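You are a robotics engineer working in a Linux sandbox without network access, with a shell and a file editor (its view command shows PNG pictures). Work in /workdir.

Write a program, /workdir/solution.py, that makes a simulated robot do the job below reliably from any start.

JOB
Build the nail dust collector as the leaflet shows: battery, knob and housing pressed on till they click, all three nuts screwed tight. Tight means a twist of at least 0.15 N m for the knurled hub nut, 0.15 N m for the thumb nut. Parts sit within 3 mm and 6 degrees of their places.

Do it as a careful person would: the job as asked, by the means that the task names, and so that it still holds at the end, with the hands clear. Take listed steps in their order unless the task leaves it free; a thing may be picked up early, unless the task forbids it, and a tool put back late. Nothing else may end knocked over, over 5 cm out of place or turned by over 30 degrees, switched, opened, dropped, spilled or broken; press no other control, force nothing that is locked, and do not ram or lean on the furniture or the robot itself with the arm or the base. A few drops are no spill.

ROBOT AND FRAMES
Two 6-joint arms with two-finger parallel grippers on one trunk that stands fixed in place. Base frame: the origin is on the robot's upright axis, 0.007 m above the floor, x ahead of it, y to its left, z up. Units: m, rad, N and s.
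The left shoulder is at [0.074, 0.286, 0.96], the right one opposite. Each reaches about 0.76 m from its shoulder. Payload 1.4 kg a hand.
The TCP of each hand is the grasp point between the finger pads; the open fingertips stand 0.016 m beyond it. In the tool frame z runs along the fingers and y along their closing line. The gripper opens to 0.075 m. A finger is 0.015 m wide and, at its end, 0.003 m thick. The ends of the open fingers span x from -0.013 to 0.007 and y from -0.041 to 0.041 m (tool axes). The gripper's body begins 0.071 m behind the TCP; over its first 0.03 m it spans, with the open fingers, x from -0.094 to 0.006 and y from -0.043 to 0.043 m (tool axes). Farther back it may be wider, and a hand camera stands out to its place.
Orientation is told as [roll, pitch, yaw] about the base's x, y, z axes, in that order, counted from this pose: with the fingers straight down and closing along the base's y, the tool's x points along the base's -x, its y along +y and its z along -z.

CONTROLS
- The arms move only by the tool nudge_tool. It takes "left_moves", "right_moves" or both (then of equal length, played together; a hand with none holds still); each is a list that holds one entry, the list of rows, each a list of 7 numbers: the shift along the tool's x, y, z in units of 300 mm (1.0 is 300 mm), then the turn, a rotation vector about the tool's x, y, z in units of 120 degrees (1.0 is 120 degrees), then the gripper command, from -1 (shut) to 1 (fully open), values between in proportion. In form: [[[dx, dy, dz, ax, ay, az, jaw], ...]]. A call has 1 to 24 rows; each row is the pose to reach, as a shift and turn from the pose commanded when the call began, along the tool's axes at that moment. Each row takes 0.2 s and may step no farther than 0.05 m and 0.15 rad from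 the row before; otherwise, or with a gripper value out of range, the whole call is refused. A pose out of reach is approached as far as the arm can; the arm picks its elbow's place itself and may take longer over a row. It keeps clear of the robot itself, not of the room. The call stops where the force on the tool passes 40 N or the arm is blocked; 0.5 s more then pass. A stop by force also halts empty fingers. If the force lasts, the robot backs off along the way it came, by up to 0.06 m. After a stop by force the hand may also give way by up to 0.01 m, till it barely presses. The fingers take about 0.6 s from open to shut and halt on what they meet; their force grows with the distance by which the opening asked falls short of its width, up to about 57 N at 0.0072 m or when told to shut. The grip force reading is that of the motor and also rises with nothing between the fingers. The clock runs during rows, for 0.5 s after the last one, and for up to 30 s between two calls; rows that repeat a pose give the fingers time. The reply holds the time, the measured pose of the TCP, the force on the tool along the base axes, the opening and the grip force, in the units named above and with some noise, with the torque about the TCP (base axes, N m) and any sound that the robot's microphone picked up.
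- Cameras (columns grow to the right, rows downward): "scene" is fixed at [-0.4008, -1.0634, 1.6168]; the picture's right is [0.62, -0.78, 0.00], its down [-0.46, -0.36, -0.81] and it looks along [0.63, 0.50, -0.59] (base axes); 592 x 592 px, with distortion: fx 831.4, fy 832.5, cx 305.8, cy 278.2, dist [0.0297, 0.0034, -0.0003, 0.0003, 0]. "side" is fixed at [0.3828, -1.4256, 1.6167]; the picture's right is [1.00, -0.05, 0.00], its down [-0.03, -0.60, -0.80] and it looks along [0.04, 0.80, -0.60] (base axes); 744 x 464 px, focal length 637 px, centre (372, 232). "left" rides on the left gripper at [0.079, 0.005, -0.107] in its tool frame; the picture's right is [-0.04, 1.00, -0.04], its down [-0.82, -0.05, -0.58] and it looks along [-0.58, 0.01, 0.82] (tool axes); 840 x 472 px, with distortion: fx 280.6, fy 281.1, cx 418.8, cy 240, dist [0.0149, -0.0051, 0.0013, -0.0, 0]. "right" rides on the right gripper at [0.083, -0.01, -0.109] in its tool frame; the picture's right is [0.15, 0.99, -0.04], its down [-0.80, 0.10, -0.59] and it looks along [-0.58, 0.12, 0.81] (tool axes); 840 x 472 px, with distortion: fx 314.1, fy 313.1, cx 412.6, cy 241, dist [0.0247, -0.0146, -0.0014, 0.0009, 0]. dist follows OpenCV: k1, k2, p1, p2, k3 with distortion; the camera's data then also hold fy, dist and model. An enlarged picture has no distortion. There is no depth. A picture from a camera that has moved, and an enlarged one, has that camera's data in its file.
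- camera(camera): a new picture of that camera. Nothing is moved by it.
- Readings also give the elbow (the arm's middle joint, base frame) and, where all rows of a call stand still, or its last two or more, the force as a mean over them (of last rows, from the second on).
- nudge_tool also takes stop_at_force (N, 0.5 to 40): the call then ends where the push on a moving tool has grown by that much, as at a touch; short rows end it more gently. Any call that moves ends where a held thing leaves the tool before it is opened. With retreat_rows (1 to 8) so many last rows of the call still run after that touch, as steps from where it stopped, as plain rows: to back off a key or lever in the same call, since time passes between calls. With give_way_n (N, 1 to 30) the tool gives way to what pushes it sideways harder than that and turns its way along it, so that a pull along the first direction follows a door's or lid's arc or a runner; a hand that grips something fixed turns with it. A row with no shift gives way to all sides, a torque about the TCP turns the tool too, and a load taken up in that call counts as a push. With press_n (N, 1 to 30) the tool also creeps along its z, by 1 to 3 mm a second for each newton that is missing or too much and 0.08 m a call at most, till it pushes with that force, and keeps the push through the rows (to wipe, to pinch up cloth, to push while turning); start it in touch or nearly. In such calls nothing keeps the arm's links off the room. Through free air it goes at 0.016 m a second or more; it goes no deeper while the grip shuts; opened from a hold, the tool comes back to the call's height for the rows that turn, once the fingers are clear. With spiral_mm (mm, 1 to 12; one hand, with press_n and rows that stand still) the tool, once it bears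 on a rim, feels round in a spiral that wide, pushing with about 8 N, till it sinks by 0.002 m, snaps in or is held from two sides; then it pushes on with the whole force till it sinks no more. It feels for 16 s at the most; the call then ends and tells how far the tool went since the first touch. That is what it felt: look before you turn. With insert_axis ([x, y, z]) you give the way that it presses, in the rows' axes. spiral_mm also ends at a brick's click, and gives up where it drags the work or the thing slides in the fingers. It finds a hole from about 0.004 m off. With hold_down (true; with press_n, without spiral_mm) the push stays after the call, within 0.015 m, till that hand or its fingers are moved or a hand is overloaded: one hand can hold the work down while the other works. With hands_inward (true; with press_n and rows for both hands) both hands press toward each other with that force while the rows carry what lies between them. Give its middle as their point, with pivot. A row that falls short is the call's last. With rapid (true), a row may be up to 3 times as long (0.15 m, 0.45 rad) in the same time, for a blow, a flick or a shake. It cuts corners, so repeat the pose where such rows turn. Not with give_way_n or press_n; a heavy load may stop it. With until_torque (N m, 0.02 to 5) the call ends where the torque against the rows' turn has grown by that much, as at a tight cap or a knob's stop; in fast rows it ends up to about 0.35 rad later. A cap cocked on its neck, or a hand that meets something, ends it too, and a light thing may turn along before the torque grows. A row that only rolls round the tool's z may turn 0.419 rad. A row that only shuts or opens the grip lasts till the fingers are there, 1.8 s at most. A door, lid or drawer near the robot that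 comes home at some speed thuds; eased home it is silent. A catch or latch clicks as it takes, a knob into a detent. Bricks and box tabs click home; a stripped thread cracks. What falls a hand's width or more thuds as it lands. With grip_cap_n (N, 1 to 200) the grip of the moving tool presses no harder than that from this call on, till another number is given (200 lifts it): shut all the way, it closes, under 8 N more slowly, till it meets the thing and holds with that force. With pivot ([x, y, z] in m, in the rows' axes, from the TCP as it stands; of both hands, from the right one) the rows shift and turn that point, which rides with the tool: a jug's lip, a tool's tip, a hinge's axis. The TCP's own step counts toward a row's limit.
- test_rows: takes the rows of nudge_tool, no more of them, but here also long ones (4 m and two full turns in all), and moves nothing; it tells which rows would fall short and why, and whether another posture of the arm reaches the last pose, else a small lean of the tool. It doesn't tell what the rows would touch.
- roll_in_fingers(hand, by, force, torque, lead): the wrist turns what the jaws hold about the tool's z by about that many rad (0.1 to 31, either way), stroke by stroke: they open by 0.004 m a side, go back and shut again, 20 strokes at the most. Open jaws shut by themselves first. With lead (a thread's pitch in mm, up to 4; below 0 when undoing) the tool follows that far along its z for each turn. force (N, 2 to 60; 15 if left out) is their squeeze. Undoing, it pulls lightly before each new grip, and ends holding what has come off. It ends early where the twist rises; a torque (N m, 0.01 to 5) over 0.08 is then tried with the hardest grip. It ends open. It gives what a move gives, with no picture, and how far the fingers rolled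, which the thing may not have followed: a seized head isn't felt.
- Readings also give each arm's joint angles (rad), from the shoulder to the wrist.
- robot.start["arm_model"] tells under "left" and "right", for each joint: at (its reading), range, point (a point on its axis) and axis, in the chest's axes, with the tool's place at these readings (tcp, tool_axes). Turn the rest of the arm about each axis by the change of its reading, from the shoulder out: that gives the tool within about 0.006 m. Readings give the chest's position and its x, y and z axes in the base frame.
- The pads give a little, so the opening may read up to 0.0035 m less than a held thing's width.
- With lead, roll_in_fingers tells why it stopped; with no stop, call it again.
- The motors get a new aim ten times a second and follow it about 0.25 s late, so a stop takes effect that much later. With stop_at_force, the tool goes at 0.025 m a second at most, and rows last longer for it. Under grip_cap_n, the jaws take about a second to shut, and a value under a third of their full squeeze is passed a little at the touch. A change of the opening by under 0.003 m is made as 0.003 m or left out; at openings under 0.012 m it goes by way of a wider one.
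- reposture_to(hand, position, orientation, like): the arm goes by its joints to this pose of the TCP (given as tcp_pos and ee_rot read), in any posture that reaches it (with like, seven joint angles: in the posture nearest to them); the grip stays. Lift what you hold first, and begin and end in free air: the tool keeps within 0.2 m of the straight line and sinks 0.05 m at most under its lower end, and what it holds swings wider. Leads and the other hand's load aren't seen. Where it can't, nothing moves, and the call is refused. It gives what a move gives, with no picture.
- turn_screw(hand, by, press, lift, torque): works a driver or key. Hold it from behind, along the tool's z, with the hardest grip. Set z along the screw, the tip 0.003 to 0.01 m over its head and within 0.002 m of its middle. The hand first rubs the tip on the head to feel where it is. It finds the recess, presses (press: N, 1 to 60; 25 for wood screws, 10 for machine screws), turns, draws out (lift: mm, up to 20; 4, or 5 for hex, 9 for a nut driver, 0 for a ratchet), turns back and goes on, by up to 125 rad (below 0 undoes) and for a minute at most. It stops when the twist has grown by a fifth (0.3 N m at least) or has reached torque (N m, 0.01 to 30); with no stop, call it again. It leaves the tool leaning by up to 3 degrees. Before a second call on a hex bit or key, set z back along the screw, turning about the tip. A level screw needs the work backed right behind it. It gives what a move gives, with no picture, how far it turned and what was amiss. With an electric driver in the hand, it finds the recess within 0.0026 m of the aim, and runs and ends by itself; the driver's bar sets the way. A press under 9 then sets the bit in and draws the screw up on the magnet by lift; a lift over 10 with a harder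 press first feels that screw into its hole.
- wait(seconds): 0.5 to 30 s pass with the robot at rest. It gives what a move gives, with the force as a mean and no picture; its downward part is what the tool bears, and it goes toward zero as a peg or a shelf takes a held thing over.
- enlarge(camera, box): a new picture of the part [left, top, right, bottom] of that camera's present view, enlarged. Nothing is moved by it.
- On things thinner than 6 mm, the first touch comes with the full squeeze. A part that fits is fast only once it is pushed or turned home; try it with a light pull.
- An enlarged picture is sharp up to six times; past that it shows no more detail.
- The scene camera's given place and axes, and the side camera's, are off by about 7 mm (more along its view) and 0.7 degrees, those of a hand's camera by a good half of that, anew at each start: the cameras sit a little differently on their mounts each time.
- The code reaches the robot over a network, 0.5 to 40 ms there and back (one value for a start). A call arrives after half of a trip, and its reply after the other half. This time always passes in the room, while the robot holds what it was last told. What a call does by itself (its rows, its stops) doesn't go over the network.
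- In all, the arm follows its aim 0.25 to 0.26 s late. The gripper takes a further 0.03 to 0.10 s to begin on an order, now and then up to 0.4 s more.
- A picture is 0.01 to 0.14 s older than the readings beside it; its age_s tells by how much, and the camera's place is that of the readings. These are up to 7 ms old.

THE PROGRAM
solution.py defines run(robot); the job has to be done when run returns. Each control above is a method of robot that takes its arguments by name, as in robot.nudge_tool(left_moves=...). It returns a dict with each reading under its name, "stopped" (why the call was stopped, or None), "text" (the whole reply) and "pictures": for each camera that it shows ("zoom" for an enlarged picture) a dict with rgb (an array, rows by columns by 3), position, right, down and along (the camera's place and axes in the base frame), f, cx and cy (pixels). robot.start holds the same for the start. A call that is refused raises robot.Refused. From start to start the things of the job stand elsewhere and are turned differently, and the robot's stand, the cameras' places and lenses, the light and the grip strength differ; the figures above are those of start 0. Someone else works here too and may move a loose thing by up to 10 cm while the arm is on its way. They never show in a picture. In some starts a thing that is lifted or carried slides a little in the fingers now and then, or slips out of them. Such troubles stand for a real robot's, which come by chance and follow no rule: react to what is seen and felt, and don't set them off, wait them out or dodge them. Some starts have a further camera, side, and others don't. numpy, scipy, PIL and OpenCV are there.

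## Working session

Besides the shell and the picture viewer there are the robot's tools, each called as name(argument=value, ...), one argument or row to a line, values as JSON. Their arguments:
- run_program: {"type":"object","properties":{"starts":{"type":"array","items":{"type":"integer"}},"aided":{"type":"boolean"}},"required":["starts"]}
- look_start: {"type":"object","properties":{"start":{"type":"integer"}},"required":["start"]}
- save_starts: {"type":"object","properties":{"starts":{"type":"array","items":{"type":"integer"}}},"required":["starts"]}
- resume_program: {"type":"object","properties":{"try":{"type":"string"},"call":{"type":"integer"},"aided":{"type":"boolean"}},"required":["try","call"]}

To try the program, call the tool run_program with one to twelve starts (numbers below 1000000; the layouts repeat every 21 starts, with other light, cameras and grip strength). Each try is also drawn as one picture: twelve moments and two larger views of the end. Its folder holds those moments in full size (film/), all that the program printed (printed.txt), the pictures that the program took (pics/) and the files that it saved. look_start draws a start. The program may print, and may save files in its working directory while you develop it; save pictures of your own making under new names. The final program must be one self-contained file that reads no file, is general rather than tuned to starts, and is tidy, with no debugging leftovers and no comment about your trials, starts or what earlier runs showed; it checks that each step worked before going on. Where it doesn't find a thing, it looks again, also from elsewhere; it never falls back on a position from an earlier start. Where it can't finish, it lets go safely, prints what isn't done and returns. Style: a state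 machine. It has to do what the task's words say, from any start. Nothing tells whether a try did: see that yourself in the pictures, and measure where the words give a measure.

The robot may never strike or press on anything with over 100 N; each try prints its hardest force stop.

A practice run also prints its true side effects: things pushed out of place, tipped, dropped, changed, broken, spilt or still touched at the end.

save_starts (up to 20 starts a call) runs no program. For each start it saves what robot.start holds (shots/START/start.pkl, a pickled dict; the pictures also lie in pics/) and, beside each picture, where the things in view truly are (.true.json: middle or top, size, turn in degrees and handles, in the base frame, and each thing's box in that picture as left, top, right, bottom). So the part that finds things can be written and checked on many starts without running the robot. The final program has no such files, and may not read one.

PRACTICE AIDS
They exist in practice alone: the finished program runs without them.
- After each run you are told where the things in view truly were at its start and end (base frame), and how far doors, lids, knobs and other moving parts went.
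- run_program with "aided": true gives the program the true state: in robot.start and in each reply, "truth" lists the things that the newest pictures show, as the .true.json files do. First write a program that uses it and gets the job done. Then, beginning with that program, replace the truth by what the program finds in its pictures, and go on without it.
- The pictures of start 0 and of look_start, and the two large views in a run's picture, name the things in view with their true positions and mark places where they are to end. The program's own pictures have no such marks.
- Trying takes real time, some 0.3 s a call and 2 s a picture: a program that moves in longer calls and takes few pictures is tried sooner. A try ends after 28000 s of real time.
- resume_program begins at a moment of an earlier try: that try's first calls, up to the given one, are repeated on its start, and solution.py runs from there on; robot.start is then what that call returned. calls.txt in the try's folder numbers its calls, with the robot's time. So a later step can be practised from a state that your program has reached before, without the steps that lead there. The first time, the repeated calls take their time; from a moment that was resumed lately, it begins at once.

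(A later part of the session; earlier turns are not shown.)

```bash
cd /workdir && ls && wc -l src/*.py && cat src/70_hands.py | sed -n 1,400p
```

```text
__pycache__
b
dr
exp
lg
pics
runs
shots
sm
solution.py
src
src_v1
src_v2
src_v3
start0
tools
ts
   125 src/00_geometry.py
    43 src/10_arm.py
   166 src/20_shape.py
    27 src/22_hand.py
   123 src/25_parts.py
   225 src/30_vision.py
   102 src/40_belief.py
   153 src/45_motion.py
   170 src/50_kit.py
   184 src/55_world.py
   176 src/57_scout.py
   371 src/60_plan.py
   268 src/70_hands.py
   331 src/80_job.py
  2464 total


# ---------------------------------------------------------------- what the hands can do

# Where a hand looks over the table from: swing inwards (degrees), reach and height (m), and tilt (degrees).
PARKED = {"right": (-30, 0.18, 0.08, 15), "left": (8, 0.18, 0.08, 15)}
LOOKOUTS = [{"right": (10, 0.26, 0.1, 15), "left": (45, 0.3, 0.1, 15)},
            {"right": (-10, 0.22, 0.06, 0), "left": (40, 0.26, 0.06, 0)},
            {"right": (-25, 0.28, 0.1, 15), "left": (15, 0.28, 0.1, 15)},
            {"left": PARKED["left"], "right": (40, 0.3, 0.06, 0)},
            {"left": PARKED["left"], "right": (15, 0.44, 0.06, 10)},
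            PARKED]


class Hands:
    TOUCH, FIRM, TIGHT = 6.0, 31.0, 0.25
    SOFT_SQUEEZE = 2.0 * MM
    # Where to try again, along and across the camera's view. Along it, a thing that catches too low seems too far off.
    PECKS = np.array([(0, 0), (1, 0), (-1, 0), (2, 0.5), (-2, -0.5), (0.5, -1.3), (-0.5, 1.3), (0, 0)]) * MM

    def __init__(self, world, scout, planner):
        self.world, self.scout, self.planner = world, scout, planner

    def travel(self, arm, T, opening=None):
        aims = arm.aims_for(self.planner.path(arm, T, opening or arm.width))
        arm.move(aims + aims[-1:] * 2, opening)

    def stand(self, arm, stance):
        swing, reach, height, tilt = stance
        swing *= arm.sign * DEG
        T = pose(arm.base + rot_z(swing) @ (reach, 0, height), hand_axes(swing, tilt * DEG))
        if not arm.load and norm(gap(T, arm.T)[:3]) > 0.03:
            self.travel(arm, T, FULL_OPENING)

    def spread_out(self, stances):
        for side, stance in stances.items():
            self.stand(getattr(self.world, side), stance)

    def make_way(self, arm):
        self.spread_out({side: stance for side, stance in PARKED.items() if side != arm.side})

    def circle(self, arm, thing):
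        """Looks at a thing from three sides, which tells much about the arm and the size of the kit."""
        self.make_way(arm)
        ahead, reach = heading(thing.middle - arm.base), min(0.42, distance_from(arm, thing.middle) - 0.08)
        for height, turn in ((0.16, -0.7), (0.11, 0.7), (0.12, 0.0)):
            place = arm.base + rot_z(ahead) @ (reach, 0, thing.middle[2] + height - arm.base[2])
            self.travel(arm, pose(place, hand_axes(ahead + turn, 0.3)))
            self.world.find_fingers(arm)
            self.world.look(arm.camera, thing)

    def watch(self, arm, thing, landmarks=()):
        """Sees where a thing and at least one of the landmarks are."""
        world, camera = self.world, arm.camera
        if arm.load and not arm.grips:
            raise Setback(f"the {thing.name} has slipped out of the fingers")
        if landmarks:
            world.chassis.loosen(spread((0.3, 0.3, 0), (0, 0, 0.15)))
        for doubt, margin in ((1, 0.04 if landmarks else 0.02), (3, 0.07)):
            view = world.snap(camera, thing.corners(), margin)
            marks = [world.sight(camera, view, mark) for mark in landmarks]
            adrift = False in marks and True not in marks
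            seen = world.sight_load(arm, view, doubt) if arm.load is thing else world.sight(camera, view, thing)
            if seen and not adrift and (arm.load is not thing or self.pinched(arm)):
                return
            arm.doubt(2)
            if not seen and arm.load is not thing:
                thing.loosen(spread(5, 6))
            if adrift:
                world.chassis.loosen(spread((15, 15, 0), (0, 0, 6)))
        world.lose(world.chassis if adrift else thing)

    @staticmethod
    def pinched(arm):
        thing = arm.load
        return thing.shape.distance(apply(inv(thing.local), [PINCH, *(TIPS + PINCH)]) / thing.scale).min() < 1 * MM

    def inspect(self, arm, thing, afresh):
        """Sees how a loose thing lies."""
        def found(radius):
            return self.scout.examine(arm.camera, thing, thing.middle, radius + 0.4 * thing.shape.extent, 0.35)

        thing.loosen(spread((3, 3, 1), (0.5, 0.5, 2)))
        if not (afresh and thing.kind is not CHASSIS and found(0.015) or self.world.look(arm.camera, thing) or found(0.04)):
            self.scout.mistaken.append((thing.kind, thing.middle))
            self.world.lose(thing)

    @staticmethod
    def depth(thing, hand):
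        """How far the fingertips are below a thing's top."""
        return max(0.0, thing.corners()[:, 2].max() - apply(hand, TIPS + PINCH)[:, 2].min())

    def hover(self, move, height):
        return raised(move.hand, self.depth(move.thing, move.hand) + height)

    def grasp(self, move):
        """Takes a thing from just above it, lifts it and sees how it sits between the fingers."""
        arm, thing, planned = move.arm, move.thing, move.thing.middle

        def hand(above=0.0):
            return shifted(move.hand, thing.middle - planned + UP * above)

        arm.go(hand(3 * MM))
        for _ in range(3):
            if not self.world.hides(thing, arm.camera.T[:3, 3]):
                self.watch(arm, thing)
            miss = norm(gap(hand(), arm.T)[:2])
            arm.go(hand())
            if miss < 2.5 * MM:
                break
        if norm(gap(hand(), arm.T)[:3]) > 5 * MM:
            raise Setback(f"the hand did not get to the {thing.name}")
        if thing.kind is DAMPER:
            arm.pinch(move.width - self.SOFT_SQUEEZE)
        else:
            arm.jaws(0.0)
        if not arm.grips or abs(arm.width - move.width) > 6 * MM:
            raise Setback(f"the fingers missed the {thing.name}")
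        thing.local = inv(thing.parent.T) @ shifted(move.source, thing.middle - planned)
        thing.attach(arm)
        arm.load = thing
        thing.loosen(spread((0.5, 4, 0.3), (4, 1, 4)), pose(PINCH))
        thing.pin(inv(move.hand) @ move.source, spread((1e3, 0.5, 1e3), (1.5, 1e3, 1.5)))
        arm.rise(0.06 if thing.kind is CHASSIS else 0.03)
        thing.loosen(spread(0.3, (0.3, 2, 0.3)), pose(PINCH))
        if thing.kind in (MOTOR, IMPELLER):
            thing.loosen(spread(0, (0, 0, 12)), thing.local)
        gripped = apply(inv(thing.local), PINCH)
        if not self.world.look(arm.camera, thing):
            self.watch(arm, thing)
        slide = apply(thing.local, gripped) - PINCH
        if norm(slide) > 5 * MM or thing.kind is DAMPER and slide @ arm.T[2, :3] < -2 * MM:
            raise Setback(f"the {thing.name} has slid between the fingers")

    def carry(self, arm, T):
        self.travel(arm, T @ inv(arm.load.local))

    @staticmethod
    def check_turn(thing, goal):
        if norm(gap(goal, thing.T)[3:]) > 9 * DEG:
            raise Setback(f"the {thing.name} has turned between the fingers")

    def touch_down(self, arm, goal):
        arm.go(raised(goal, 3 * MM) @ inv(arm.load.local))
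        if arm.load.kind is DAMPER:
            arm.go(raised(goal, -2.5 * MM) @ inv(arm.load.local))
        else:
            self.feel_down(arm)

    def feel_down(self, arm):
        touch = max(self.TOUCH - 1, min(arm.force[2], self.TOUCH) + 3)
        for _ in range(25):
            if arm.force[2] > touch:
                return
            arm.rise(-3 * MM)
        raise Setback(f"nothing bears the {arm.load.name}")

    def drag(self, arm, goal, thing, shift):
        """Lowers what is held over a thing, draws both over the table and lifts it off again."""
        start = raised(goal, -2.5 * MM) @ inv(arm.load.local)
        for share in (0, *np.linspace(0, 1, 8)):
            start = raised(start, 1.5 * MM * (arm.force[2] > self.TOUCH))
            arm.go(shifted(start, share * shift), pace=0.006)
        arm.go(shifted(arm.T, -8 * MM * unit(shift)))
        arm.rise(0.04)
        thing.put(self.world.table, shifted(thing.T, shift - 0.015 * unit(shift)), spread((10, 10, 1), 1))
        self.watch(arm, arm.load)

    def align(self, arm, seat, edge, aside):
        """Brings the held thing over its seat, just clear of an edge at this height, or higher if it catches there."""
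        thing, above, beside, miss = arm.load, edge + 3 * MM, math.inf, np.zeros(6)
        for slack in np.linspace(0.9, 1.8, 8) * MM * (2 if seat.fixing == RAM else 1):
            if arm.force[2] > self.TOUCH:
                arm.relax(3 * MM)
                above += 2 * MM
            self.watch(arm, thing, seat.landmarks)
            goal = shifted(seat.nearest(thing.T, above), aside)
            self.check_turn(thing, goal)
            last, miss = miss[:2], gap(goal, thing.T)
            if norm(miss[:2]) < slack and abs(miss[2]) < 2 * MM and norm(miss[3:]) * max(0.05, thing.shape.extent) < slack:
                return
            lift = 2 * MM if norm(miss[:2]) > max(2 * MM, 0.8 * beside) else 0.0
            above, beside = above + lift, norm(miss[:2])
            if beside + norm(miss[3:]) * thing.shape.extent > 8 * MM:
                lift += 8 * MM
            overshot = miss[:2] @ last < -0.4 * last @ last
            arm.go(raised(goal, lift) @ inv(thing.local), 0.5 if overshot else 1.0 if norm(miss[:3]) > 3 * MM else 0.7)
        raise Setback(f"the {thing.name} could not be lined up")

    def sink(self, arm, seat, step, steer, aside=0.0):
        """Moves the held thing down into its seat by a step, and somewhat towards its middle."""
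        thing, most = arm.load, spread(1.5, 1.5)
        goal = shifted(seat.nearest(thing.T, seat.misfit(thing)[1]), aside)
        hand = nudged(thing.T, np.clip(gap(goal, thing.T) * steer, -most, most)) @ inv(thing.local)
        arm.go(raised(hand, -step), pace=0.003)
        self.watch(arm, thing, seat.landmarks)

    def lower(self, arm, seat):
        """Slides the held thing into its seat as far as it goes easily. Where it catches, it is tried a little aside."""
        thing, touches, touching, aside, soft = arm.load, 0, False, 0.0, seat.kind is DAMPER
        partway = seat.fixing in (CLICK, THREAD)
        rim = seat.mouth - (5 if soft else 3.5 if partway else 2.3) * MM
        bottom = rim - 2 * MM if soft else 1 * MM
        enough = rim if soft or partway else seat.proud
        self.align(arm, seat, seat.mouth, aside)
        for _ in range(36):
            above, grip = seat.misfit(thing)[1], thing.seen_from(arm.camera)
            touches += touching
            if above < bottom or touches > len(self.PECKS) or touching and above < enough:
                break
            if touching:
                enough += 0.15 * MM * (seat.fixing == THREAD)
                peck = self.PECKS[touches - 1] * (1.0 if soft else 0.6 if above > rim else 0.35)
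                peck[0] += soft * 0.7 * np.clip(seat.mouth - 1.2 * MM - above, -2 * MM, 3 * MM)
                aside = rot_z(heading(thing.middle - arm.camera.T[:3, 3])) @ (*peck, 0)
                arm.rise(max(0.0, arm.reading[2, 3] - arm.aim[2, 3]) + 2 * MM)
                self.align(arm, seat, seat.mouth if above > rim else above, aside)
            else:
                careful = seat.fixing != RAM and (above > rim or seat.fixing or soft)
                self.sink(arm, seat, min(3 * MM if careful else 6 * MM, above - bottom + 1.2 * MM), 0.6, aside)
            slid = np.any(np.abs(gap(thing.seen_from(arm.camera), grip)) > spread(0.8, 3))
            touching = arm.force[2] > (0.4 if soft else 1) * self.TOUCH or slid
        if seat.misfit(thing)[1] > enough:
            raise Setback(f"the {thing.name} did not go into its seat")

    def press(self, arm, seat):
        for _ in range(18):
            if arm.clicked or arm.force[2] > self.FIRM:
                break
            self.sink(arm, seat, 2.5 * MM, np.repeat([0.0, 0.6 * (seat.fixing == CLICK)], 3))
        arm.relax()
        if not arm.clicked:
            raise Setback(f"no click was heard under the {arm.load.name}")

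    def let_go(self, arm, bearer):
        thing = arm.load
        if arm.force[2] > 4:
            arm.relax()
        arm.jaws(arm.width + RELEASE_GAP + 1 * MM)
        thing.attach(bearer)
        arm.load = None
        thing.loosen(spread((2, 2, 4), 3))
        arm.rise(self.depth(thing, arm.T) + 0.012, 0.008)
        arm.move([arm.aim])

    def twist(self, arm, seat, holds):
        """Gives a nut one stroke. Tells how far the hand turned, and whether the twist stopped it."""
        nut, opening = seat.thing, arm.opening
        for _ in range(4):
            nut.loosen(spread((0, 0, 0.7), 0))
            self.watch(arm, nut, seat.landmarks)
            hands = seat.pose(seat.misfit(nut)[1]) @ holds
            miss = norm(gap(hands[0], arm.T)[:2])
            arm.go(hands[0])
            if miss < 2 * MM:
                break
        aims = arm.aims_for(inverse(arm.base, hands))
        arm.jaws(0.0)
        if abs(arm.width - nut.kind.grips[0][1] * nut.scale) > 4 * MM:
            raise Setback(f"the fingers missed the {nut.name}")
        stopped = arm.play([raised(aim, -1.5 * MM) for aim in aims[1:]], until_torque=self.TIGHT)
        arm.jaws(opening)
        if stopped:
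            arm.aim = arm.reading
        reached = int(np.argmin([norm(gap(aim, arm.reading)[3:]) for aim in aims]))
        arm.move([raised(aim, 2 * MM) for aim in aims[reached::-1] + aims[:1]])
        self.world.chassis.loosen(spread((1, 1, 0), (0, 0, 3 if stopped else 0.5)))
        return reached * norm(gap(holds[0], holds[1])[3:]), bool(stopped)
```

```bash
cd /workdir && cat src/80_job.py
```

```text
# ---------------------------------------------------------------- the job as a state machine

State = enum.Enum("State", "SURVEY SEARCH CHOOSE UNCOVER APPROACH GRASP CARRY RAKE SET_DOWN INSERT PRESS RELEASE "
                           "CHECK SCREW RECOVER GIVE_UP FINISH END")


class Job:
    """Each state is the method of that name. It gives the next state, or raises a Setback."""
    MOST_SETBACKS, MOST_MOVES = 9, 18

    def __init__(self, robot):
        self.world = world = World(robot)
        self.scout, self.planner = Scout(world), Planner(world)
        self.hands = Hands(world, self.scout, self.planner)
        self.seats = leaflet_steps(*(world.all(kind)[0] for kind in (CHASSIS, MOTOR, IMPELLER, HOUSING, GRILLE)))
        self.arm, self.errand, self.move, self.troubled = world.right, None, NO_MOVE, None
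        self.berth, self.berthed, self.fumbles, self.picked, self.to_put_aside = None, False, 0, NO_MOVE, []
        self.setbacks, self.moves = collections.Counter(), collections.Counter()

    def run(self):
        state = State.SURVEY
        while state is not State.END:
            try:
                state = getattr(self, state.name.lower())()
            except Exception as trouble:
                print(f"{state.name}: {trouble}")
                self.setbacks[self.seat] += 1
                self.troubled = state
                if state in (State.GIVE_UP, State.FINISH):
                    state = State(state.value + 1)
                else:
                    state = State.RECOVER if self.setbacks[self.seat] < self.MOST_SETBACKS else State.GIVE_UP
        undone = [f"{seat.kind.name} {seat.fixing or 'put in place'}" for seat in self.seats if not seat.done]
        print("Not done: " + "; ".join(undone) + "." if undone else "The dust collector is built.")

    @property
    def seat(self):
        return next((seat for seat in self.seats if not seat.done), None)

    @property
    def missing(self):
        return [thing for thing in self.world.things if not thing.known and thing.kind is not LEAFLET]

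    def scan(self):
        return self.scout.scan([arm.camera for arm in self.world.arms] + self.world.fixed)

    def look_about(self):
        for stances in LOOKOUTS:
            if self.missing:
                self.hands.spread_out(stances)
                self.scan()

    def survey(self):
        """Finds the parts and the boards."""
        world, hands = self.world, self.hands
        hands.spread_out(PARKED)
        for arm in world.arms:
            world.find_fingers(arm)
        self.scan()
        if not world.chassis.known:
            self.look_about()
        if not world.chassis.known:
            raise Setback("the chassis was not found")
        hands.circle(self.planner.nearest_arm(world.chassis), world.chassis)
        self.look_about()
        hands.spread_out(PARKED)
        self.scout.map_table(self.scan())
        for thing in [world.chassis, *world.loose()]:
            world.rest(thing)
        return State.CHOOSE

    def search(self):
        """Finds again what was moved or dropped."""
        self.scan()
        self.look_about()
        if self.missing:
            self.scout.mistaken.clear()
        return State.CHOOSE

    def choose(self):
        """Decides what is to be moved next."""
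        world, planner, seat = self.world, self.planner, self.seat
        if seat is None:
            return State.FINISH
        if self.moves[seat] > self.MOST_MOVES:
            return State.GIVE_UP
        if not world.chassis.known:
            raise Setback("the chassis was not found")
        if seat.thing:
            return State.SCREW
        if not self.berthed and self.berth is None:
            self.berth = planner.berth()
            self.berthed = self.berth is None
        for planner.pick_gap in PICK_GAPS:
            for self.errand in self.errands():
                self.move = self.errand()
                if self.move:
                    self.moves[seat] += 1
                    return State.CARRY if self.move.arm.load else State.APPROACH
        return State.UNCOVER

    def uncover(self):
        """Takes back the last steps, if that frees a part that has fallen in under the fan."""
        planner, kind, self.to_put_aside = self.planner, self.seat.kind, []
        done = [seat for seat in reversed(self.seats) if seat.done]
        steps = list(itertools.takewhile(lambda seat: seat.kind in (IMPELLER, MOTOR), done))
        buried = [thing for thing in self.world.loose() if thing.kind is kind and kind.small]
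        for count, thing in itertools.product(range(1, len(steps) + 1), buried):
            covers = [seat.thing for seat in steps[:count]]
            if planner.without(covers, lambda: planner.relay(thing, None)):
                self.to_put_aside = covers + [thing]
                for seat in steps[:count]:
                    seat.vacate()
                return State.CHOOSE
        raise Setback(f"no {kind.name} is in sight and in reach")

    def errands(self):
        """Planners of the moves that would help now, the most urgent first."""
        world, planner, seat, held = self.world, self.planner, self.seat, self.arm.load

        def bringing(thing):
            return lambda: planner.bring(thing, seat)

        def raking(thing):
            return lambda: planner.rake(thing)

        def aside(thing):
            own = next((other for other in self.seats
                        if other.kind is thing.kind and not other.done and other.host not in world.loose()), None)
            return lambda: own and planner.relay(thing, own) or planner.relay(thing, None)

        def berthing():
            return planner.direct(world.chassis, self.berth[None])

        def clearing(thing, errand, depth):
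            for other in planner.hindrances(thing, errand):
                yield from clearing(other, aside(other), depth - 1) if depth else [aside(other)]

        if held is world.chassis:
            yield berthing
        elif held:
            due = held.kind is seat.kind and self.berthed and self.fumbles < 2 and not self.to_put_aside
            yield bringing(held) if due else aside(held)
        if held:
            yield lambda: self.picked
        if self.to_put_aside:
            yield aside(self.to_put_aside[0])
            return
        if not self.berthed:
            planner.reserved = [world.chassis.body(self.berth)]
            yield from [aside(thing) for thing in planner.in_the_way(CHASSIS)] or [berthing]
            self.berthed = True
        planner.reserved = reserved = [world.housing.body(raised(other.pose(), 0.015)) for other in self.seats
                                       if other.kind is HOUSING and not other.done]
        if seat.kind is HOUSING and self.moves[seat] < 4:
            yield from map(aside, planner.in_the_way(HOUSING))
        wanted = sorted((thing for thing in world.loose() if thing.kind is seat.kind),
                        key=lambda thing: norm(thing.middle - seat.pose()[:3, 3]))
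        yield from map(bringing, wanted)
        for depth, thing in itertools.product((0, 1), wanted):
            planner.reserved = reserved
            yield from clearing(thing, bringing(thing), depth)
        for thing in wanted:
            far = distance_from(planner.nearest_arm(thing), thing.middle) > FAIR_REACH
            if far and thing.kind.small and world.housing in world.loose():
                planner.reserved = reserved + [world.housing.body(T) for T in planner.sweep(thing)]
                yield from map(aside, planner.in_the_way(HOUSING))
                yield raking(thing)
                yield from clearing(world.housing, raking(thing), 0)

    def replan(self):
        self.move = self.errand()
        if not self.move:
            raise Setback("no way to go on with this part")

    def approach(self):
        """Comes down over the part in stages, and plans the grip anew from each closer look."""
        thing, seat = self.move.thing, self.seat
        for stage in range(5):
            self.arm, hover = self.move.arm, self.hands.hover(self.move, 0.02 if stage else 0.06)
            miss = gap(hover, self.arm.T)
            if stage > 1 and norm(miss[:2]) < 5 * MM and norm(miss[3:]) < 4 * DEG:
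                return State.GRASP
            self.hands.make_way(self.arm)
            self.hands.travel(self.arm, hover, min(FULL_OPENING, self.move.width + self.planner.pick_gap))
            if stage < 4:
                self.hands.inspect(self.arm, thing, afresh=stage == 0)
                unpressed = seat.fixing == RAM or seat.fixing == CLICK and not self.arm.clicked
                if thing.kind is seat.kind and seat.holds(thing) and not (unpressed or self.to_put_aside):
                    return State.CHECK
                self.replan()
        return State.GRASP

    def grasp(self):
        """Takes the part. A grip that fails is avoided the next time."""
        self.fumbles, self.picked = 0, self.move._replace(goal=raised(self.move.source, 3 * MM), seat=None, catch=None)
        self.arm.clicked = False
        self.planner.failed_grips.append(self.move.hand)
        self.hands.grasp(self.move)
        self.planner.failed_grips.clear()
        self.replan()
        return State.CARRY

    def carry(self):
        """Brings the part over its goal."""
        seat = self.move.seat
        self.hands.carry(self.arm, raised(self.move.goal, seat.mouth + 0.018 if seat else 0.018))
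        return State.INSERT if seat else State.RAKE if self.move.catch else State.SET_DOWN

    def rake(self):
        """Draws a far part into reach with the held one."""
        self.hands.watch(self.arm, self.arm.load)
        self.hands.check_turn(self.arm.load, self.move.goal)
        self.hands.drag(self.arm, self.move.goal, *self.move.catch)
        return State.CHOOSE

    def set_down(self):
        """Puts the part on the table, and sees how it has come to lie."""
        thing = self.arm.load
        self.hands.watch(self.arm, thing)
        self.hands.check_turn(thing, self.move.goal)
        self.hands.touch_down(self.arm, self.move.goal)
        self.hands.let_go(self.arm, self.world.table)
        self.berthed |= thing is self.world.chassis
        self.to_put_aside = [other for other in self.to_put_aside if other is not thing]
        self.hands.inspect(self.arm, thing, afresh=lean(thing.T) > 8 * DEG)
        self.world.rest(thing)
        return State.CHOOSE

    def insert(self):
        """Lines the part up with its seat and slides it in."""
        self.hands.lower(self.arm, self.seat)
        return State.PRESS if self.seat.fixing in (CLICK, RAM) else State.RELEASE

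    def press(self):
        """Pushes till a click is heard."""
        seat = self.seat
        self.hands.press(self.arm, seat)
        if seat.fixing == CLICK:
            return State.RELEASE
        seat.host.seat.take(seat.host, home=True)
        seat.done = True
        return State.CHOOSE

    def release(self):
        """Lets go of a part in its seat, and sees where it has come to rest."""
        seat, thing = self.seat, self.arm.load
        self.hands.let_go(self.arm, seat.host)
        if seat.fixing == CLICK:
            thing.put(seat.host, seat.nearest(thing.T), spread(0.4, 0.5))
        else:
            above = 0.0 if thing.kind is DAMPER else max(0.0, seat.misfit(thing)[1])
            thing.put(seat.host, seat.nearest(thing.T, above), spread((0.7, 0.7, 4), 2))
        self.hands.watch(self.arm, thing, seat.landmarks)
        return State.CHECK

    def check(self):
        """Ticks a step off if the part was seen in its place. A housing that has clicked needs no further push."""
        seat, thing = self.seat, self.move.thing
        if not seat.holds(thing):
            raise Setback(f"the {thing.name} does not sit in its place")
        seat.done = seat.fixing != THREAD
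        seat.take(thing, home=self.arm.clicked if thing.kind is HOUSING else seat.done)
        if thing.kind is HOUSING and self.arm.clicked:
            self.seat.done = True
        return State.CHOOSE

    def screw(self):
        """Turns the nut stroke by stroke, till it is down and a new grip cannot turn it further."""
        seat, nut = self.seat, self.seat.thing
        self.arm, holds = self.planner.stroke(seat)
        self.hands.make_way(self.arm)
        self.hands.travel(self.arm, seat.pose(seat.mouth + 0.015) @ holds[0], nut.kind.grips[0][1] + 0.012)
        turns, stops = 0.0, 0
        while turns < 16 and stops < 6:
            angle, stopped = self.hands.twist(self.arm, seat, holds)
            turns, stops = turns + angle / (2 * math.pi), (stops + 1) * stopped
            if stops > 1 and angle < 40 * DEG and seat.misfit(nut)[1] < 3.5 * MM:
                seat.done = True
                self.arm.rise(0.03)
                return State.CHOOSE
        raise Setback(f"the {nut.name} does not come tight")

    def recover(self):
        """Ends any push, lets go of a part that is no longer held well, and gets the hand clear."""
        arm, thing = self.arm, self.arm.load
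        reply = self.world.robot.wait(seconds=1.0)
        for each in self.world.arms:
            each.read(reply)
        arm.relax()
        if thing:
            self.fumbles += 1
            unfit = self.troubled is State.GRASP or self.troubled is State.SET_DOWN and (self.fumbles > 2 or not thing.known)
            thing.known = arm.grips
            if arm.grips and arm.clicked and self.move.seat is self.seat:
                return State.PRESS
            if arm.grips and unfit:
                self.hands.feel_down(arm)
            if unfit or not arm.grips:
                thing.attach(self.world.table)
                arm.load, thing.known, thing.dropped = None, False, True
        if not arm.load:
            arm.jaws(max(arm.opening, arm.width + RELEASE_GAP))
        height = min(arm.T[2, 3] + (0.035 if arm.load else 0.07), self.world.table.T[2, 3] + 0.2)
        arm.move(arm.aims_for([lifted(arm, arm.true_q, height)]), pace=0.008)
        arm.aim = arm.reading
        return State.SURVEY if not self.world.boards else State.SEARCH if self.missing else State.CHOOSE

    def give_up(self):
        """Puts back what is still held."""
        if self.arm.load and self.arm.grips:
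            self.move = self.picked
            self.arm.rise(0.03)
            self.carry()
            self.hands.touch_down(self.arm, self.move.goal)
            self.hands.let_go(self.arm, self.world.table)
        return State.FINISH

    def finish(self):
        """Takes the hands away."""
        if not (self.arm.load and self.arm.grips):
            self.arm.load = None
            self.arm.jaws(self.arm.width + RELEASE_GAP)
        self.hands.spread_out(PARKED)
        return State.END


def run(robot):
    Job(robot).run()
```

```bash
cd /workdir && cat src/45_motion.py; cat exp/dev.py; cat exp/thaw.py; cat b
```

```text
# ---------------------------------------------------------------- moving an arm

class Setback(Exception):
    """A step did not go as planned."""


class Arm(Posed):
    """An arm's readings and commands. T is where its tool is believed to be in truth."""
    OFFSET = np.array([20, 20, 20, 25, 25, 50]) * 1e-3
    SLACK = np.array([2.5, 1.2, 1.5, 4, 4, 6]) * 1e-3
    SAG = np.array([3, 4, 12]) * 1e-3
    SLACK_TRAVEL = np.array([0.01, 0.1, 0.1, 0.05, 0.02, 0.02])

    def __init__(self, robot, belief, side):
        self.robot, self.belief, self.side = robot, belief, side
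        self.sign = 1 if side == "right" else -1
        chest, model = np.array(robot.start["chest position"]), robot.start["arm_model"][side]
        self.base = chest + (0.06, -0.3 * self.sign, 0.0)
        self.faults = np.zeros(15)
        self.states = belief.enlist(self, np.concatenate([self.OFFSET, self.SLACK, self.SAG]))
        self.q, self.force, self.opening, self.load, self.clicked = None, np.zeros(3), FULL_OPENING, None, False
        self.read(robot.start)
        U, _, V = np.linalg.svd(np.array(model["tool_axes"]).T)
        self.note(pose(chest + model["tcp"], U @ V))
        self.aim = self.reading
        self.camera = Camera(belief, side, robot.start["pictures"][side], self)

    def read(self, reply):
        roll, pitch, yaw = reply[self.side + "_ee_rot"]
        self.note(pose(reply[self.side + "_tcp_pos"], rot_z(yaw) @ rot_y(pitch) @ rot_x(roll) @ rot_y(math.pi)))
        self.width, self.squeeze = reply[self.side + "_gripper_width"], reply[self.side + "_grip_force"]
        self.grips = self.width > 0.4 * MM and self.squeeze > 0.6
        heard = str(reply.get("heard"))
        self.clicked = (self.clicked or "snap" in heard or "click" in heard) and "pop" not in heard
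        before, self.force = self.force, np.array(reply[self.side + "_contact_force"])
        self.doubt(max(0.0, norm(self.force - before) - 3) / 4)

    def doubt(self, times):
        """The joints may have given way by so many times their slack."""
        slack = self.states[6:12]
        self.belief.P[slack, slack] += (times * self.SLACK) ** 2

    def note(self, reading):
        """Takes a new reading of the tool's pose. What was known of the joints' slack fades as they move."""
        q = inverse(self.base, reading)
        if self.q is not None:
            moved = np.abs(q - self.q)
            kept = np.exp(-(moved + 0.1 * moved.max()) / self.SLACK_TRAVEL)
            slack, P = self.states[6:12], self.belief.P
            self.faults[6:12] *= kept
            P[slack] *= kept[:, None]
            P[:, slack] *= kept
            P[slack, slack] += (1 - kept ** 2) * self.SLACK ** 2
        self.reading, self.q = reading, q
        self.effect = self.fault_effect(q)
        self.correct(0.0)

    def fault_effect(self, q):
        """How offsets, slack and sag under the arm's own weight add to the joint angles."""
        _, points, axes = forward(self.base, q)
        middles = [(points[1] + points[2]) / 2, (points[2] + points[3]) / 2, points[4] + 0.04 * axes[5]]
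        weights = [-14.4 * UP, -9.6 * UP, -14.4 * UP]
        effect = np.hstack([np.eye(6), np.eye(6), np.zeros((6, 3))])
        for i in range(3):
            effect[i + 1, 12 + i] = np.cross(middles[i:] - points[i + 1], weights[i:]).sum(0) @ axes[1]
        return effect

    def correct(self, change):
        self.faults += change
        self.true_q = self.q + self.effect @ self.faults
        self.T = forward(self.base, self.true_q)[0]

    def jacobian(self):
        T, points, axes = forward(self.base, self.true_q)
        J = np.zeros((6, Belief.SIZE))
        J[:, self.states] = np.vstack([np.cross(axes, T[:3, 3] - points).T, axes.T]) @ self.effect
        return J

    def within_reach(self, T):
        q = inverse(self.base, T)
        bent = q + max(0.0, JOINT_LOW[2] - q[2]) * np.array([0, -0.49, 1, -0.51, 0, 0])
        return T if leeway(q) > 0 else forward(self.base, np.clip(bent, JOINT_LOW, JOINT_HIGH))[0]

    def aims_for(self, postures):
        """The commands that lead the arm, which is now in free air, through these true joint angles."""
        lag = inverse(self.base, self.aim) - self.q
        return [forward(self.base, q + lag - self.fault_effect(q) @ self.faults)[0] for q in postures]

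    def play(self, aims, opening=None, pace=0.045, **options):
        """Commands these poses one after the other, by pace (m) a row. Tells why it was stopped, if it was."""
        self.opening = self.opening if opening is None else min(opening, FULL_OPENING)
        aims = dense([self.aim] + [self.within_reach(aim) for aim in aims], pace)
        for first in range(0, len(aims), 18):
            steps = [inv(self.aim) @ aim for aim in aims[first:first + 18]]
            rows = [[*(S[:3, 3] / 0.3), *(rot_log(S[:3, :3]) / (120 * DEG)), 2 * self.opening / FULL_OPENING - 1]
                    for S in steps]
            reply = self.robot.nudge_tool(**{self.side + "_moves": [np.array(rows).tolist()]}, **options)
            self.read(reply)
            self.aim = self.reading if reply["stopped"] else aims[first + len(steps) - 1]
            if reply["stopped"]:
                return reply["stopped"]
        return None

    def move(self, aims, opening=None, pace=0.045):
        """The robot may take a light grip for a lost one. While the fingers still feel the thing, the move goes on."""
        for _ in range(4):
            stopped = self.play(aims, opening, pace)
            if not (stopped and "left the tool" in stopped and self.opening and self.grips):
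                break
            aims = aims[np.argmin([norm(gap(aim, self.reading)[:3]) for aim in aims]):]
        if stopped:
            raise Setback(f"the {self.side} arm was stopped: {stopped}")

    def rise(self, dz, pace=0.015):
        self.move([raised(self.aim, dz)], pace=pace)

    def relax(self, dz=0.0):
        """Ends whatever push the tool gives, and rises by so much."""
        self.move([raised(self.reading, dz)] * 2, pace=0.006)

    def go(self, T, gain=1.0, pace=0.01):
        """Moves the tool straight towards a true pose, and lets it come to rest."""
        self.move([nudged(self.aim, gap(T, self.T) * gain)] * 3, pace=pace)

    def jaws(self, opening):
        if self.play([self.aim] * (3 if opening else 1), opening):
            self.play([self.aim] * 2, opening)

    def pinch(self, opening):
        """Closes the fingers lightly on a soft thing, at about this opening. If they overshoot, they start afresh."""
        for attempt in range(8):
            if attempt:
                self.jaws(opening + (6 + attempt) * MM)
            for _ in range(5):
                before = self.width
                if not self.play([self.aim] * 10, opening) and abs(self.width - before) < 0.15 * MM:
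                    break
            if -0.3 * MM < self.width - opening < 0.9 * MM:
                if self.squeeze > 1.7:
                    return
                opening -= 0.15 * MM


def dense(poses, pace=0.045):
    """The poses after the first, with as many between them as the rows' limits need."""
    rows = []
    for A, B in zip(poses, poses[1:]):
        d = gap(B, A)
        count = int(max(norm(d[:3]) / pace, norm(d[3:]) / 0.145)) + 1
        rows += [nudged(A, d * (k + 1) / count) for k in range(count)]
    return rows

import pickle, sys, traceback, os, time as _time
np.set_printoptions(precision=1, suppress=True, linewidth=220)
START = int(os.getcwd().split('start')[-1].split('_')[0]) if 'start' in os.getcwd() else 0
class Recorder:
    def __init__(s, robot):
        s._r = robot; s.start = robot.start; s.Refused = robot.Refused; s.truth = robot.start.get('truth')
        s._f = open('log.pkl', 'wb'); s._save('start', {}, robot.start); s.n = 0; s.real = 0; s.pics = 0; s.t = 0; s.last = robot.start
        global REC, OUT, FITS; REC = s; OUT = open('my.txt', 'w'); FITS = open('fits.pkl', 'wb')
    def _save(s, name, kw, r):
        d = dict(r); d['pictures'] = {k: {a: b for a, b in v.items() if a != 'rgb'} for k, v in r['pictures'].items()}
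        pickle.dump((name, kw, d), s._f); s._f.flush()
    def __getattr__(s, name):
        def f(**kw):
            if os.path.exists('/workdir/STOP') or _time.time() - T0 > LIMIT: say('TIMEOUT'); raise Quit
            t = _time.time(); s.n += 1
            r = getattr(s._r, name)(**kw); s.real += _time.time() - t; s._save(name, kw, r); s.pics += len(r['pictures'])
            if r.get('truth'): s.truth = r['truth']
            if 'time' in r:
                s.t = r['time']; s.last = r
                extra = {k: v for k, v in r.items() if k not in s.start and k != 'truth' and not any(x in k for x in ('mean force', 'joints allow', 'stops so', 'stopped'))}
                h = 'left' if 'left_moves' in kw else 'right'; rows = kw.get(h + '_moves', [[]])[0]
                say('     mv', h[0], len(rows), 'F', r[h + '_contact_force'], 'M', r[h + '_ft_torque'], 'w', round(r[h + '_gripper_width'] * 1e3, 1), r[h + '_grip_force'], 'z', r[h + '_tcp_pos'][2])
                if r['stopped'] or extra: say('   CALL', name, '|', r['stopped'], extra)
            return r
        return f
class Quit(BaseException): pass
T0 = _time.time(); LIMIT = 9000
def say(*a):
    print(f'[{REC.n} p{REC.pics} {REC.t:.0f}s]', *a, file=OUT, flush=True)
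TRUE = {'collector chassis': CHASSIS, 'fan housing': HOUSING, 'pleated filter': FILTER, 'top grille': GRILLE, 'fan motor': MOTOR, 'impeller': IMPELLER, 'battery pack': BATTERY, 'speed knob': KNOB, 'fan damper': DAMPER, 'knurled hub nut': HUB_NUT, 'thumb nut': THUMB_NUT}
def truth_of(thing):
    c = [t for t in (REC.truth or []) if TRUE.get(t['name']) is thing.kind]
    return min(c, key=lambda t: norm(np.array(t['centre']) - thing.middle)) if c else None
def err(thing):
    t = truth_of(thing)
    return f"err {(thing.middle - t['centre']) * 1e3} tilt {lean(thing.T) / DEG:.0f}/{t['tilt']}" if t else f'tilt {lean(thing.T) / DEG:.0f}'
def wrapm(cls, name):
    def deco(g):
        f = getattr(cls, name); setattr(cls, name, lambda self, *a, **k: g(f, self, *a, **k))
    return deco
ALL = []
@wrapm(Fit, '__init__')
def _(f, self, *a, **k): f(self, *a, **k); ALL.append(self)
_match = World.match
def _m(*a): World.last = _match(*a); return World.last
World.match = staticmethod(_m)
@wrapm(World, 'accept')
def _(f, self, camera, frame, fit): World.last = fit; f(self, camera, frame, fit)
@wrapm(World, 'sight')
def _(f, self, camera, view, thing, *a):
    World.last = None; ref = camera.parent or camera; before = thing.seen_from(ref); ok = f(self, camera, view, thing, *a); F = World.last
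    if F:
        say('    sight', camera.name[0], thing.name, 'ok' if ok else 'NO', '%.2f sh %.2f su %.0f' % (F.score, F.share, F.surprise), gap(thing.seen_from(ref), before) * 1e3, err(thing))
        pickle.dump((REC.pics, thing.name, thing.scale, F.T, F.score, ok), FITS); FITS.flush()
    return ok
@wrapm(World, 'sight_load')
def _(f, self, arm, view, slip):
    ALL.clear(); ok = f(self, arm, view, slip); t = arm.load
    if not ALL: return ok
    t.still = ALL[0]; say('    held', t.name, 'ok' if ok else 'NO', '%.2f/%.2f' % (t.still.score, t.score), err(t))
    pickle.dump((REC.pics, t.name, t.scale, t.seen_from(arm.camera), t.still.score, ok), FITS); return ok
@wrapm(Scout, 'examine')
def _(f, self, camera, thing, place, *a, **k):
    ALL.clear(); ok = f(self, camera, thing, place, *a, **k); F = World.last if ok else max(ALL, key=lambda x: x.score * min(1, x.share / .7), default=None)
    say('    exam', camera.name, thing.name, 'ok' if ok else 'NO', F and '%.2f sh %.2f' % (F.score, F.share), place * 1e3, err(thing) if ok else '')
    if F: pickle.dump((REC.pics, thing.name, thing.scale, F.T, F.score, ok), FITS); FITS.flush()
    return ok
@wrapm(Hands, 'watch')
def _(f, self, arm, thing, landmarks=(), **k):
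    f(self, arm, thing, landmarks, **k)
    if landmarks and JOB.seat:
        d = inv(JOB.seat.nearest(thing.T)) @ thing.T; say('   fit', gap(thing.T, JOB.seat.nearest(thing.T)) * 1e3, 'lag', gap(arm.aim, arm.reading)[:3] * 1e3, 'F', arm.force)
def _state(name):
    @wrapm(Job, name)
    def _(f, self):
        m = self.move; s = self.seat
        say('STATE', name, s and s.kind.name, *([m.thing.name, m.arm.side, 'cost %.1f' % m.cost, 'seat' if m.seat else m.goal[:2, 3] * 1e3, 'r %.2f' % distance_from(m.arm, m.thing.middle), 'tilt %.0f' % (math.acos(-m.hand[2, 2].clip(-1, 1)) / DEG), 'w %.0f' % (m.width * 1e3)] if name in ('approach', 'carry') else []),
            *(['scale %.3f cpu %.0f real %.0f' % (self.world.belief.scale, _time.process_time(), _time.time() - T0)] if name in ('choose', 'finish') else []))
        try: return f(self)
        except Setback as e: say('SETBACK', name, e); raise
        except Exception: say('SETBACK BUG', traceback.format_exc()); raise
for _s in State:
    if _s.name != 'END': _state(_s.name.lower())
def run(robot):
    global JOB
    JOB = Job(Recorder(robot))
    JOB.MOST_SETBACKS = 5
    try: JOB.run()
    except Quit: print('quit')
    say('END', sum(s.done for s in JOB.seats), len(JOB.seats))
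SKIP, UPTO = 0, 15
@wrapm(Job, 'survey')
def _(f, self):
    r = f(self)
    for s in self.seats[:SKIP]: s.done = True
    return r
@wrapm(Job, 'choose')
def _(f, self):
    if UPTO < 15 and all(s.done for s in self.seats[:UPTO]): raise Quit
    return f(self)

def run(robot):
    global JOB
    Recorder(robot)
    class U(pickle.Unpickler):
        def persistent_load(s, k): return eval(k, globals())
    JOB = U(open(f'/workdir/exp/frozen{START}.pkl', 'rb')).load()
    JOB.__dict__.setdefault('to_put_aside', []); JOB.setbacks.clear()
    JOB.survey = lambda: State.RECOVER
    try: JOB.run()
    except Quit: print('quit')
    say('END', sum(s.done for s in JOB.seats), len(JOB.seats))
UPTO = 9
#!/bin/bash
cd /workdir; cat src/*.py "$@" > solution.py; python3 -m py_compile solution.py; cat src/*.py > tools/lib.py; date
```

```bash
cd /workdir && ls runs | tail -30; ls runs/028_start300; cat runs/028_start300/printed.txt | tail; grep -n "STATE screw\|STATE choose\|CALL" runs/028_start300/my.txt | tail -40; cat /tmp/tw.py
```

```text
025_start245
025_start248
025_start249
025_start250
025_start251
026_start231
026_start234
026_start236
026_start237
026_start238
026_start241
026_start243
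026_start246
026_start247
026_start252
026_start273
026_start294
027_start252
028_start300
028_start301
028_start302
028_start303
028_start304
028_start305
028_start306
028_start307
028_start308
028_start309
028_start310
028_start311
calls.txt
film
film.png
fits.pkl
log.pkl
my.txt
pics
printed.txt
solution.py
APPROACH: the damper is not where it was expected
The dust collector is built.
78:[41 p35 35s] STATE choose knob scale 0.940 cpu 22 real 125
133:[72 p49 64s]    CALL nudge_tool | None {'heard': 'snap'}
146:[78 p51 69s] STATE choose battery scale 0.938 cpu 25 real 212
173:[100 p57 95s] STATE choose battery scale 0.936 cpu 30 real 272
234:[133 p72 127s]    CALL nudge_tool | None {'heard': 'snap'}
247:[139 p74 132s] STATE choose damper scale 0.936 cpu 34 real 365
306:[172 p85 172s] STATE choose damper scale 0.935 cpu 37 real 442
323:[188 p93 189s] STATE choose damper scale 0.935 cpu 39 real 472
350:[210 p100 216s] STATE choose damper scale 0.935 cpu 41 real 530
482:[275 p129 276s] STATE choose damper scale 0.934 cpu 49 real 666
546:[310 p141 319s] STATE choose damper scale 0.934 cpu 52 real 743
604:[339 p153 349s] STATE choose motor scale 0.935 cpu 55 real 797
663:[371 p167 378s] STATE choose impeller scale 0.935 cpu 59 real 852
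694:[397 p175 407s] STATE choose impeller scale 0.935 cpu 62 real 899
790:[441 p194 450s] STATE choose hub nut scale 0.935 cpu 69 real 1004
870:[474 p208 484s] STATE choose hub nut scale 0.935 cpu 74 real 1097
871:[474 p208 484s] STATE screw hub nut
1025:[575 p221 661s]    CALL nudge_tool | stopped in row 10 (right hand): the torque grew by the amount asked; the commanded pose is now the measured one {}
1036:[581 p222 669s]    CALL nudge_tool | stopped in row 3 (right hand): the torque grew by the amount asked; the commanded pose is now the measured one {}
1040:[584 p222 672s] STATE choose housing scale 0.935 cpu 82 real 1587
1073:[612 p230 707s] STATE choose housing scale 0.936 cpu 87 real 1739
1152:[656 p249 749s] STATE choose grille scale 0.936 cpu 92 real 1828
1224:[689 p264 781s]    CALL nudge_tool | None {'heard': 'snap'}
1231:[691 p265 782s] STATE choose filter scale 0.936 cpu 98 real 2089
1246:[703 p267 795s] STATE choose filter scale 0.936 cpu 98 real 2106
1316:[734 p280 826s] STATE choose grille scale 0.936 cpu 103 real 2153
1388:[766 p294 858s] STATE choose thumb nut scale 0.936 cpu 108 real 2207
1500:[809 p313 896s] STATE choose thumb nut scale 0.936 cpu 116 real 2286
1501:[809 p313 896s] STATE screw thumb nut
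1613:[880 p323 1053s]    CALL nudge_tool | stopped in row 8 (right hand): the torque grew by the amount asked; the commanded pose is now the measured one {}
1624:[886 p324 1061s]    CALL nudge_tool | stopped in row 3 (right hand): the torque grew by the amount asked; the commanded pose is now the measured one {}
1628:[889 p324 1064s] STATE choose thumb nut scale 0.935 cpu 123 real 2584
1731:[929 p341 1100s] STATE choose thumb nut scale 0.935 cpu 128 real 2651
1732:[929 p341 1100s] STATE screw thumb nut
1934:[1046 p362 1303s]    CALL nudge_tool | stopped in row 4 (right hand): the torque grew by the amount asked; the commanded pose is now the measured one {}
1945:[1052 p363 1310s]    CALL nudge_tool | stopped in row 2 (right hand): the torque grew by the amount asked; the commanded pose is now the measured one {}
1949:[1055 p363 1313s] STATE choose None scale 0.935 cpu 141 real 2991
import sys,glob; sys.path.insert(0,'/workdir/tools')
import rlog; from lib import *
for d in sorted(glob.glob('/workdir/runs/'+sys.argv[1]+'*')):
    L=rlog.load(d); out=[]; free=[]
    def tr(i,step,p):
        while 0<i<len(L):
            t=L[i][2].get('truth')
            if t and L[i][0]=='enlarge':
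                n=[x for x in t if 'nut' in x['name'] and norm((np.array(x['centre'])-p)[:2])<.035]; c=[x for x in t if 'chassis' in x['name']]
                if n and c: return n[0]['yaw'],c[0]['yaw']
            i+=step
        return np.nan,np.nan
    for i,(n,kw,r) in enumerate(L):
        if 'until_torque' in kw:
            s='left' if 'left_moves' in kw else 'right'
            if not r['stopped']: free.append(r[s+'_ft_torque'][2]); continue
            j=i-1
            while 'until_torque' in L[j][1]: j-=1
            p=np.array(r[s+'_tcp_pos']); a,b=tr(i,-1,p),tr(i,1,p)
            out.append('h%4.0f n%4.0f c%3.0f M%5.2f'%(wrap(r[s+'_ee_rot'][2]-L[j][2][s+'_ee_rot'][2]+2)/DEG-2/DEG,wrap((b[0]-a[0])*DEG+2)/DEG-2/DEG,b[1]-a[1],r[s+'_ft_torque'][2]))
    print(d[-3:],'|'.join(out),'free %.2f+-%.2f'%(np.mean(free),np.std(free)) if free else '')
```

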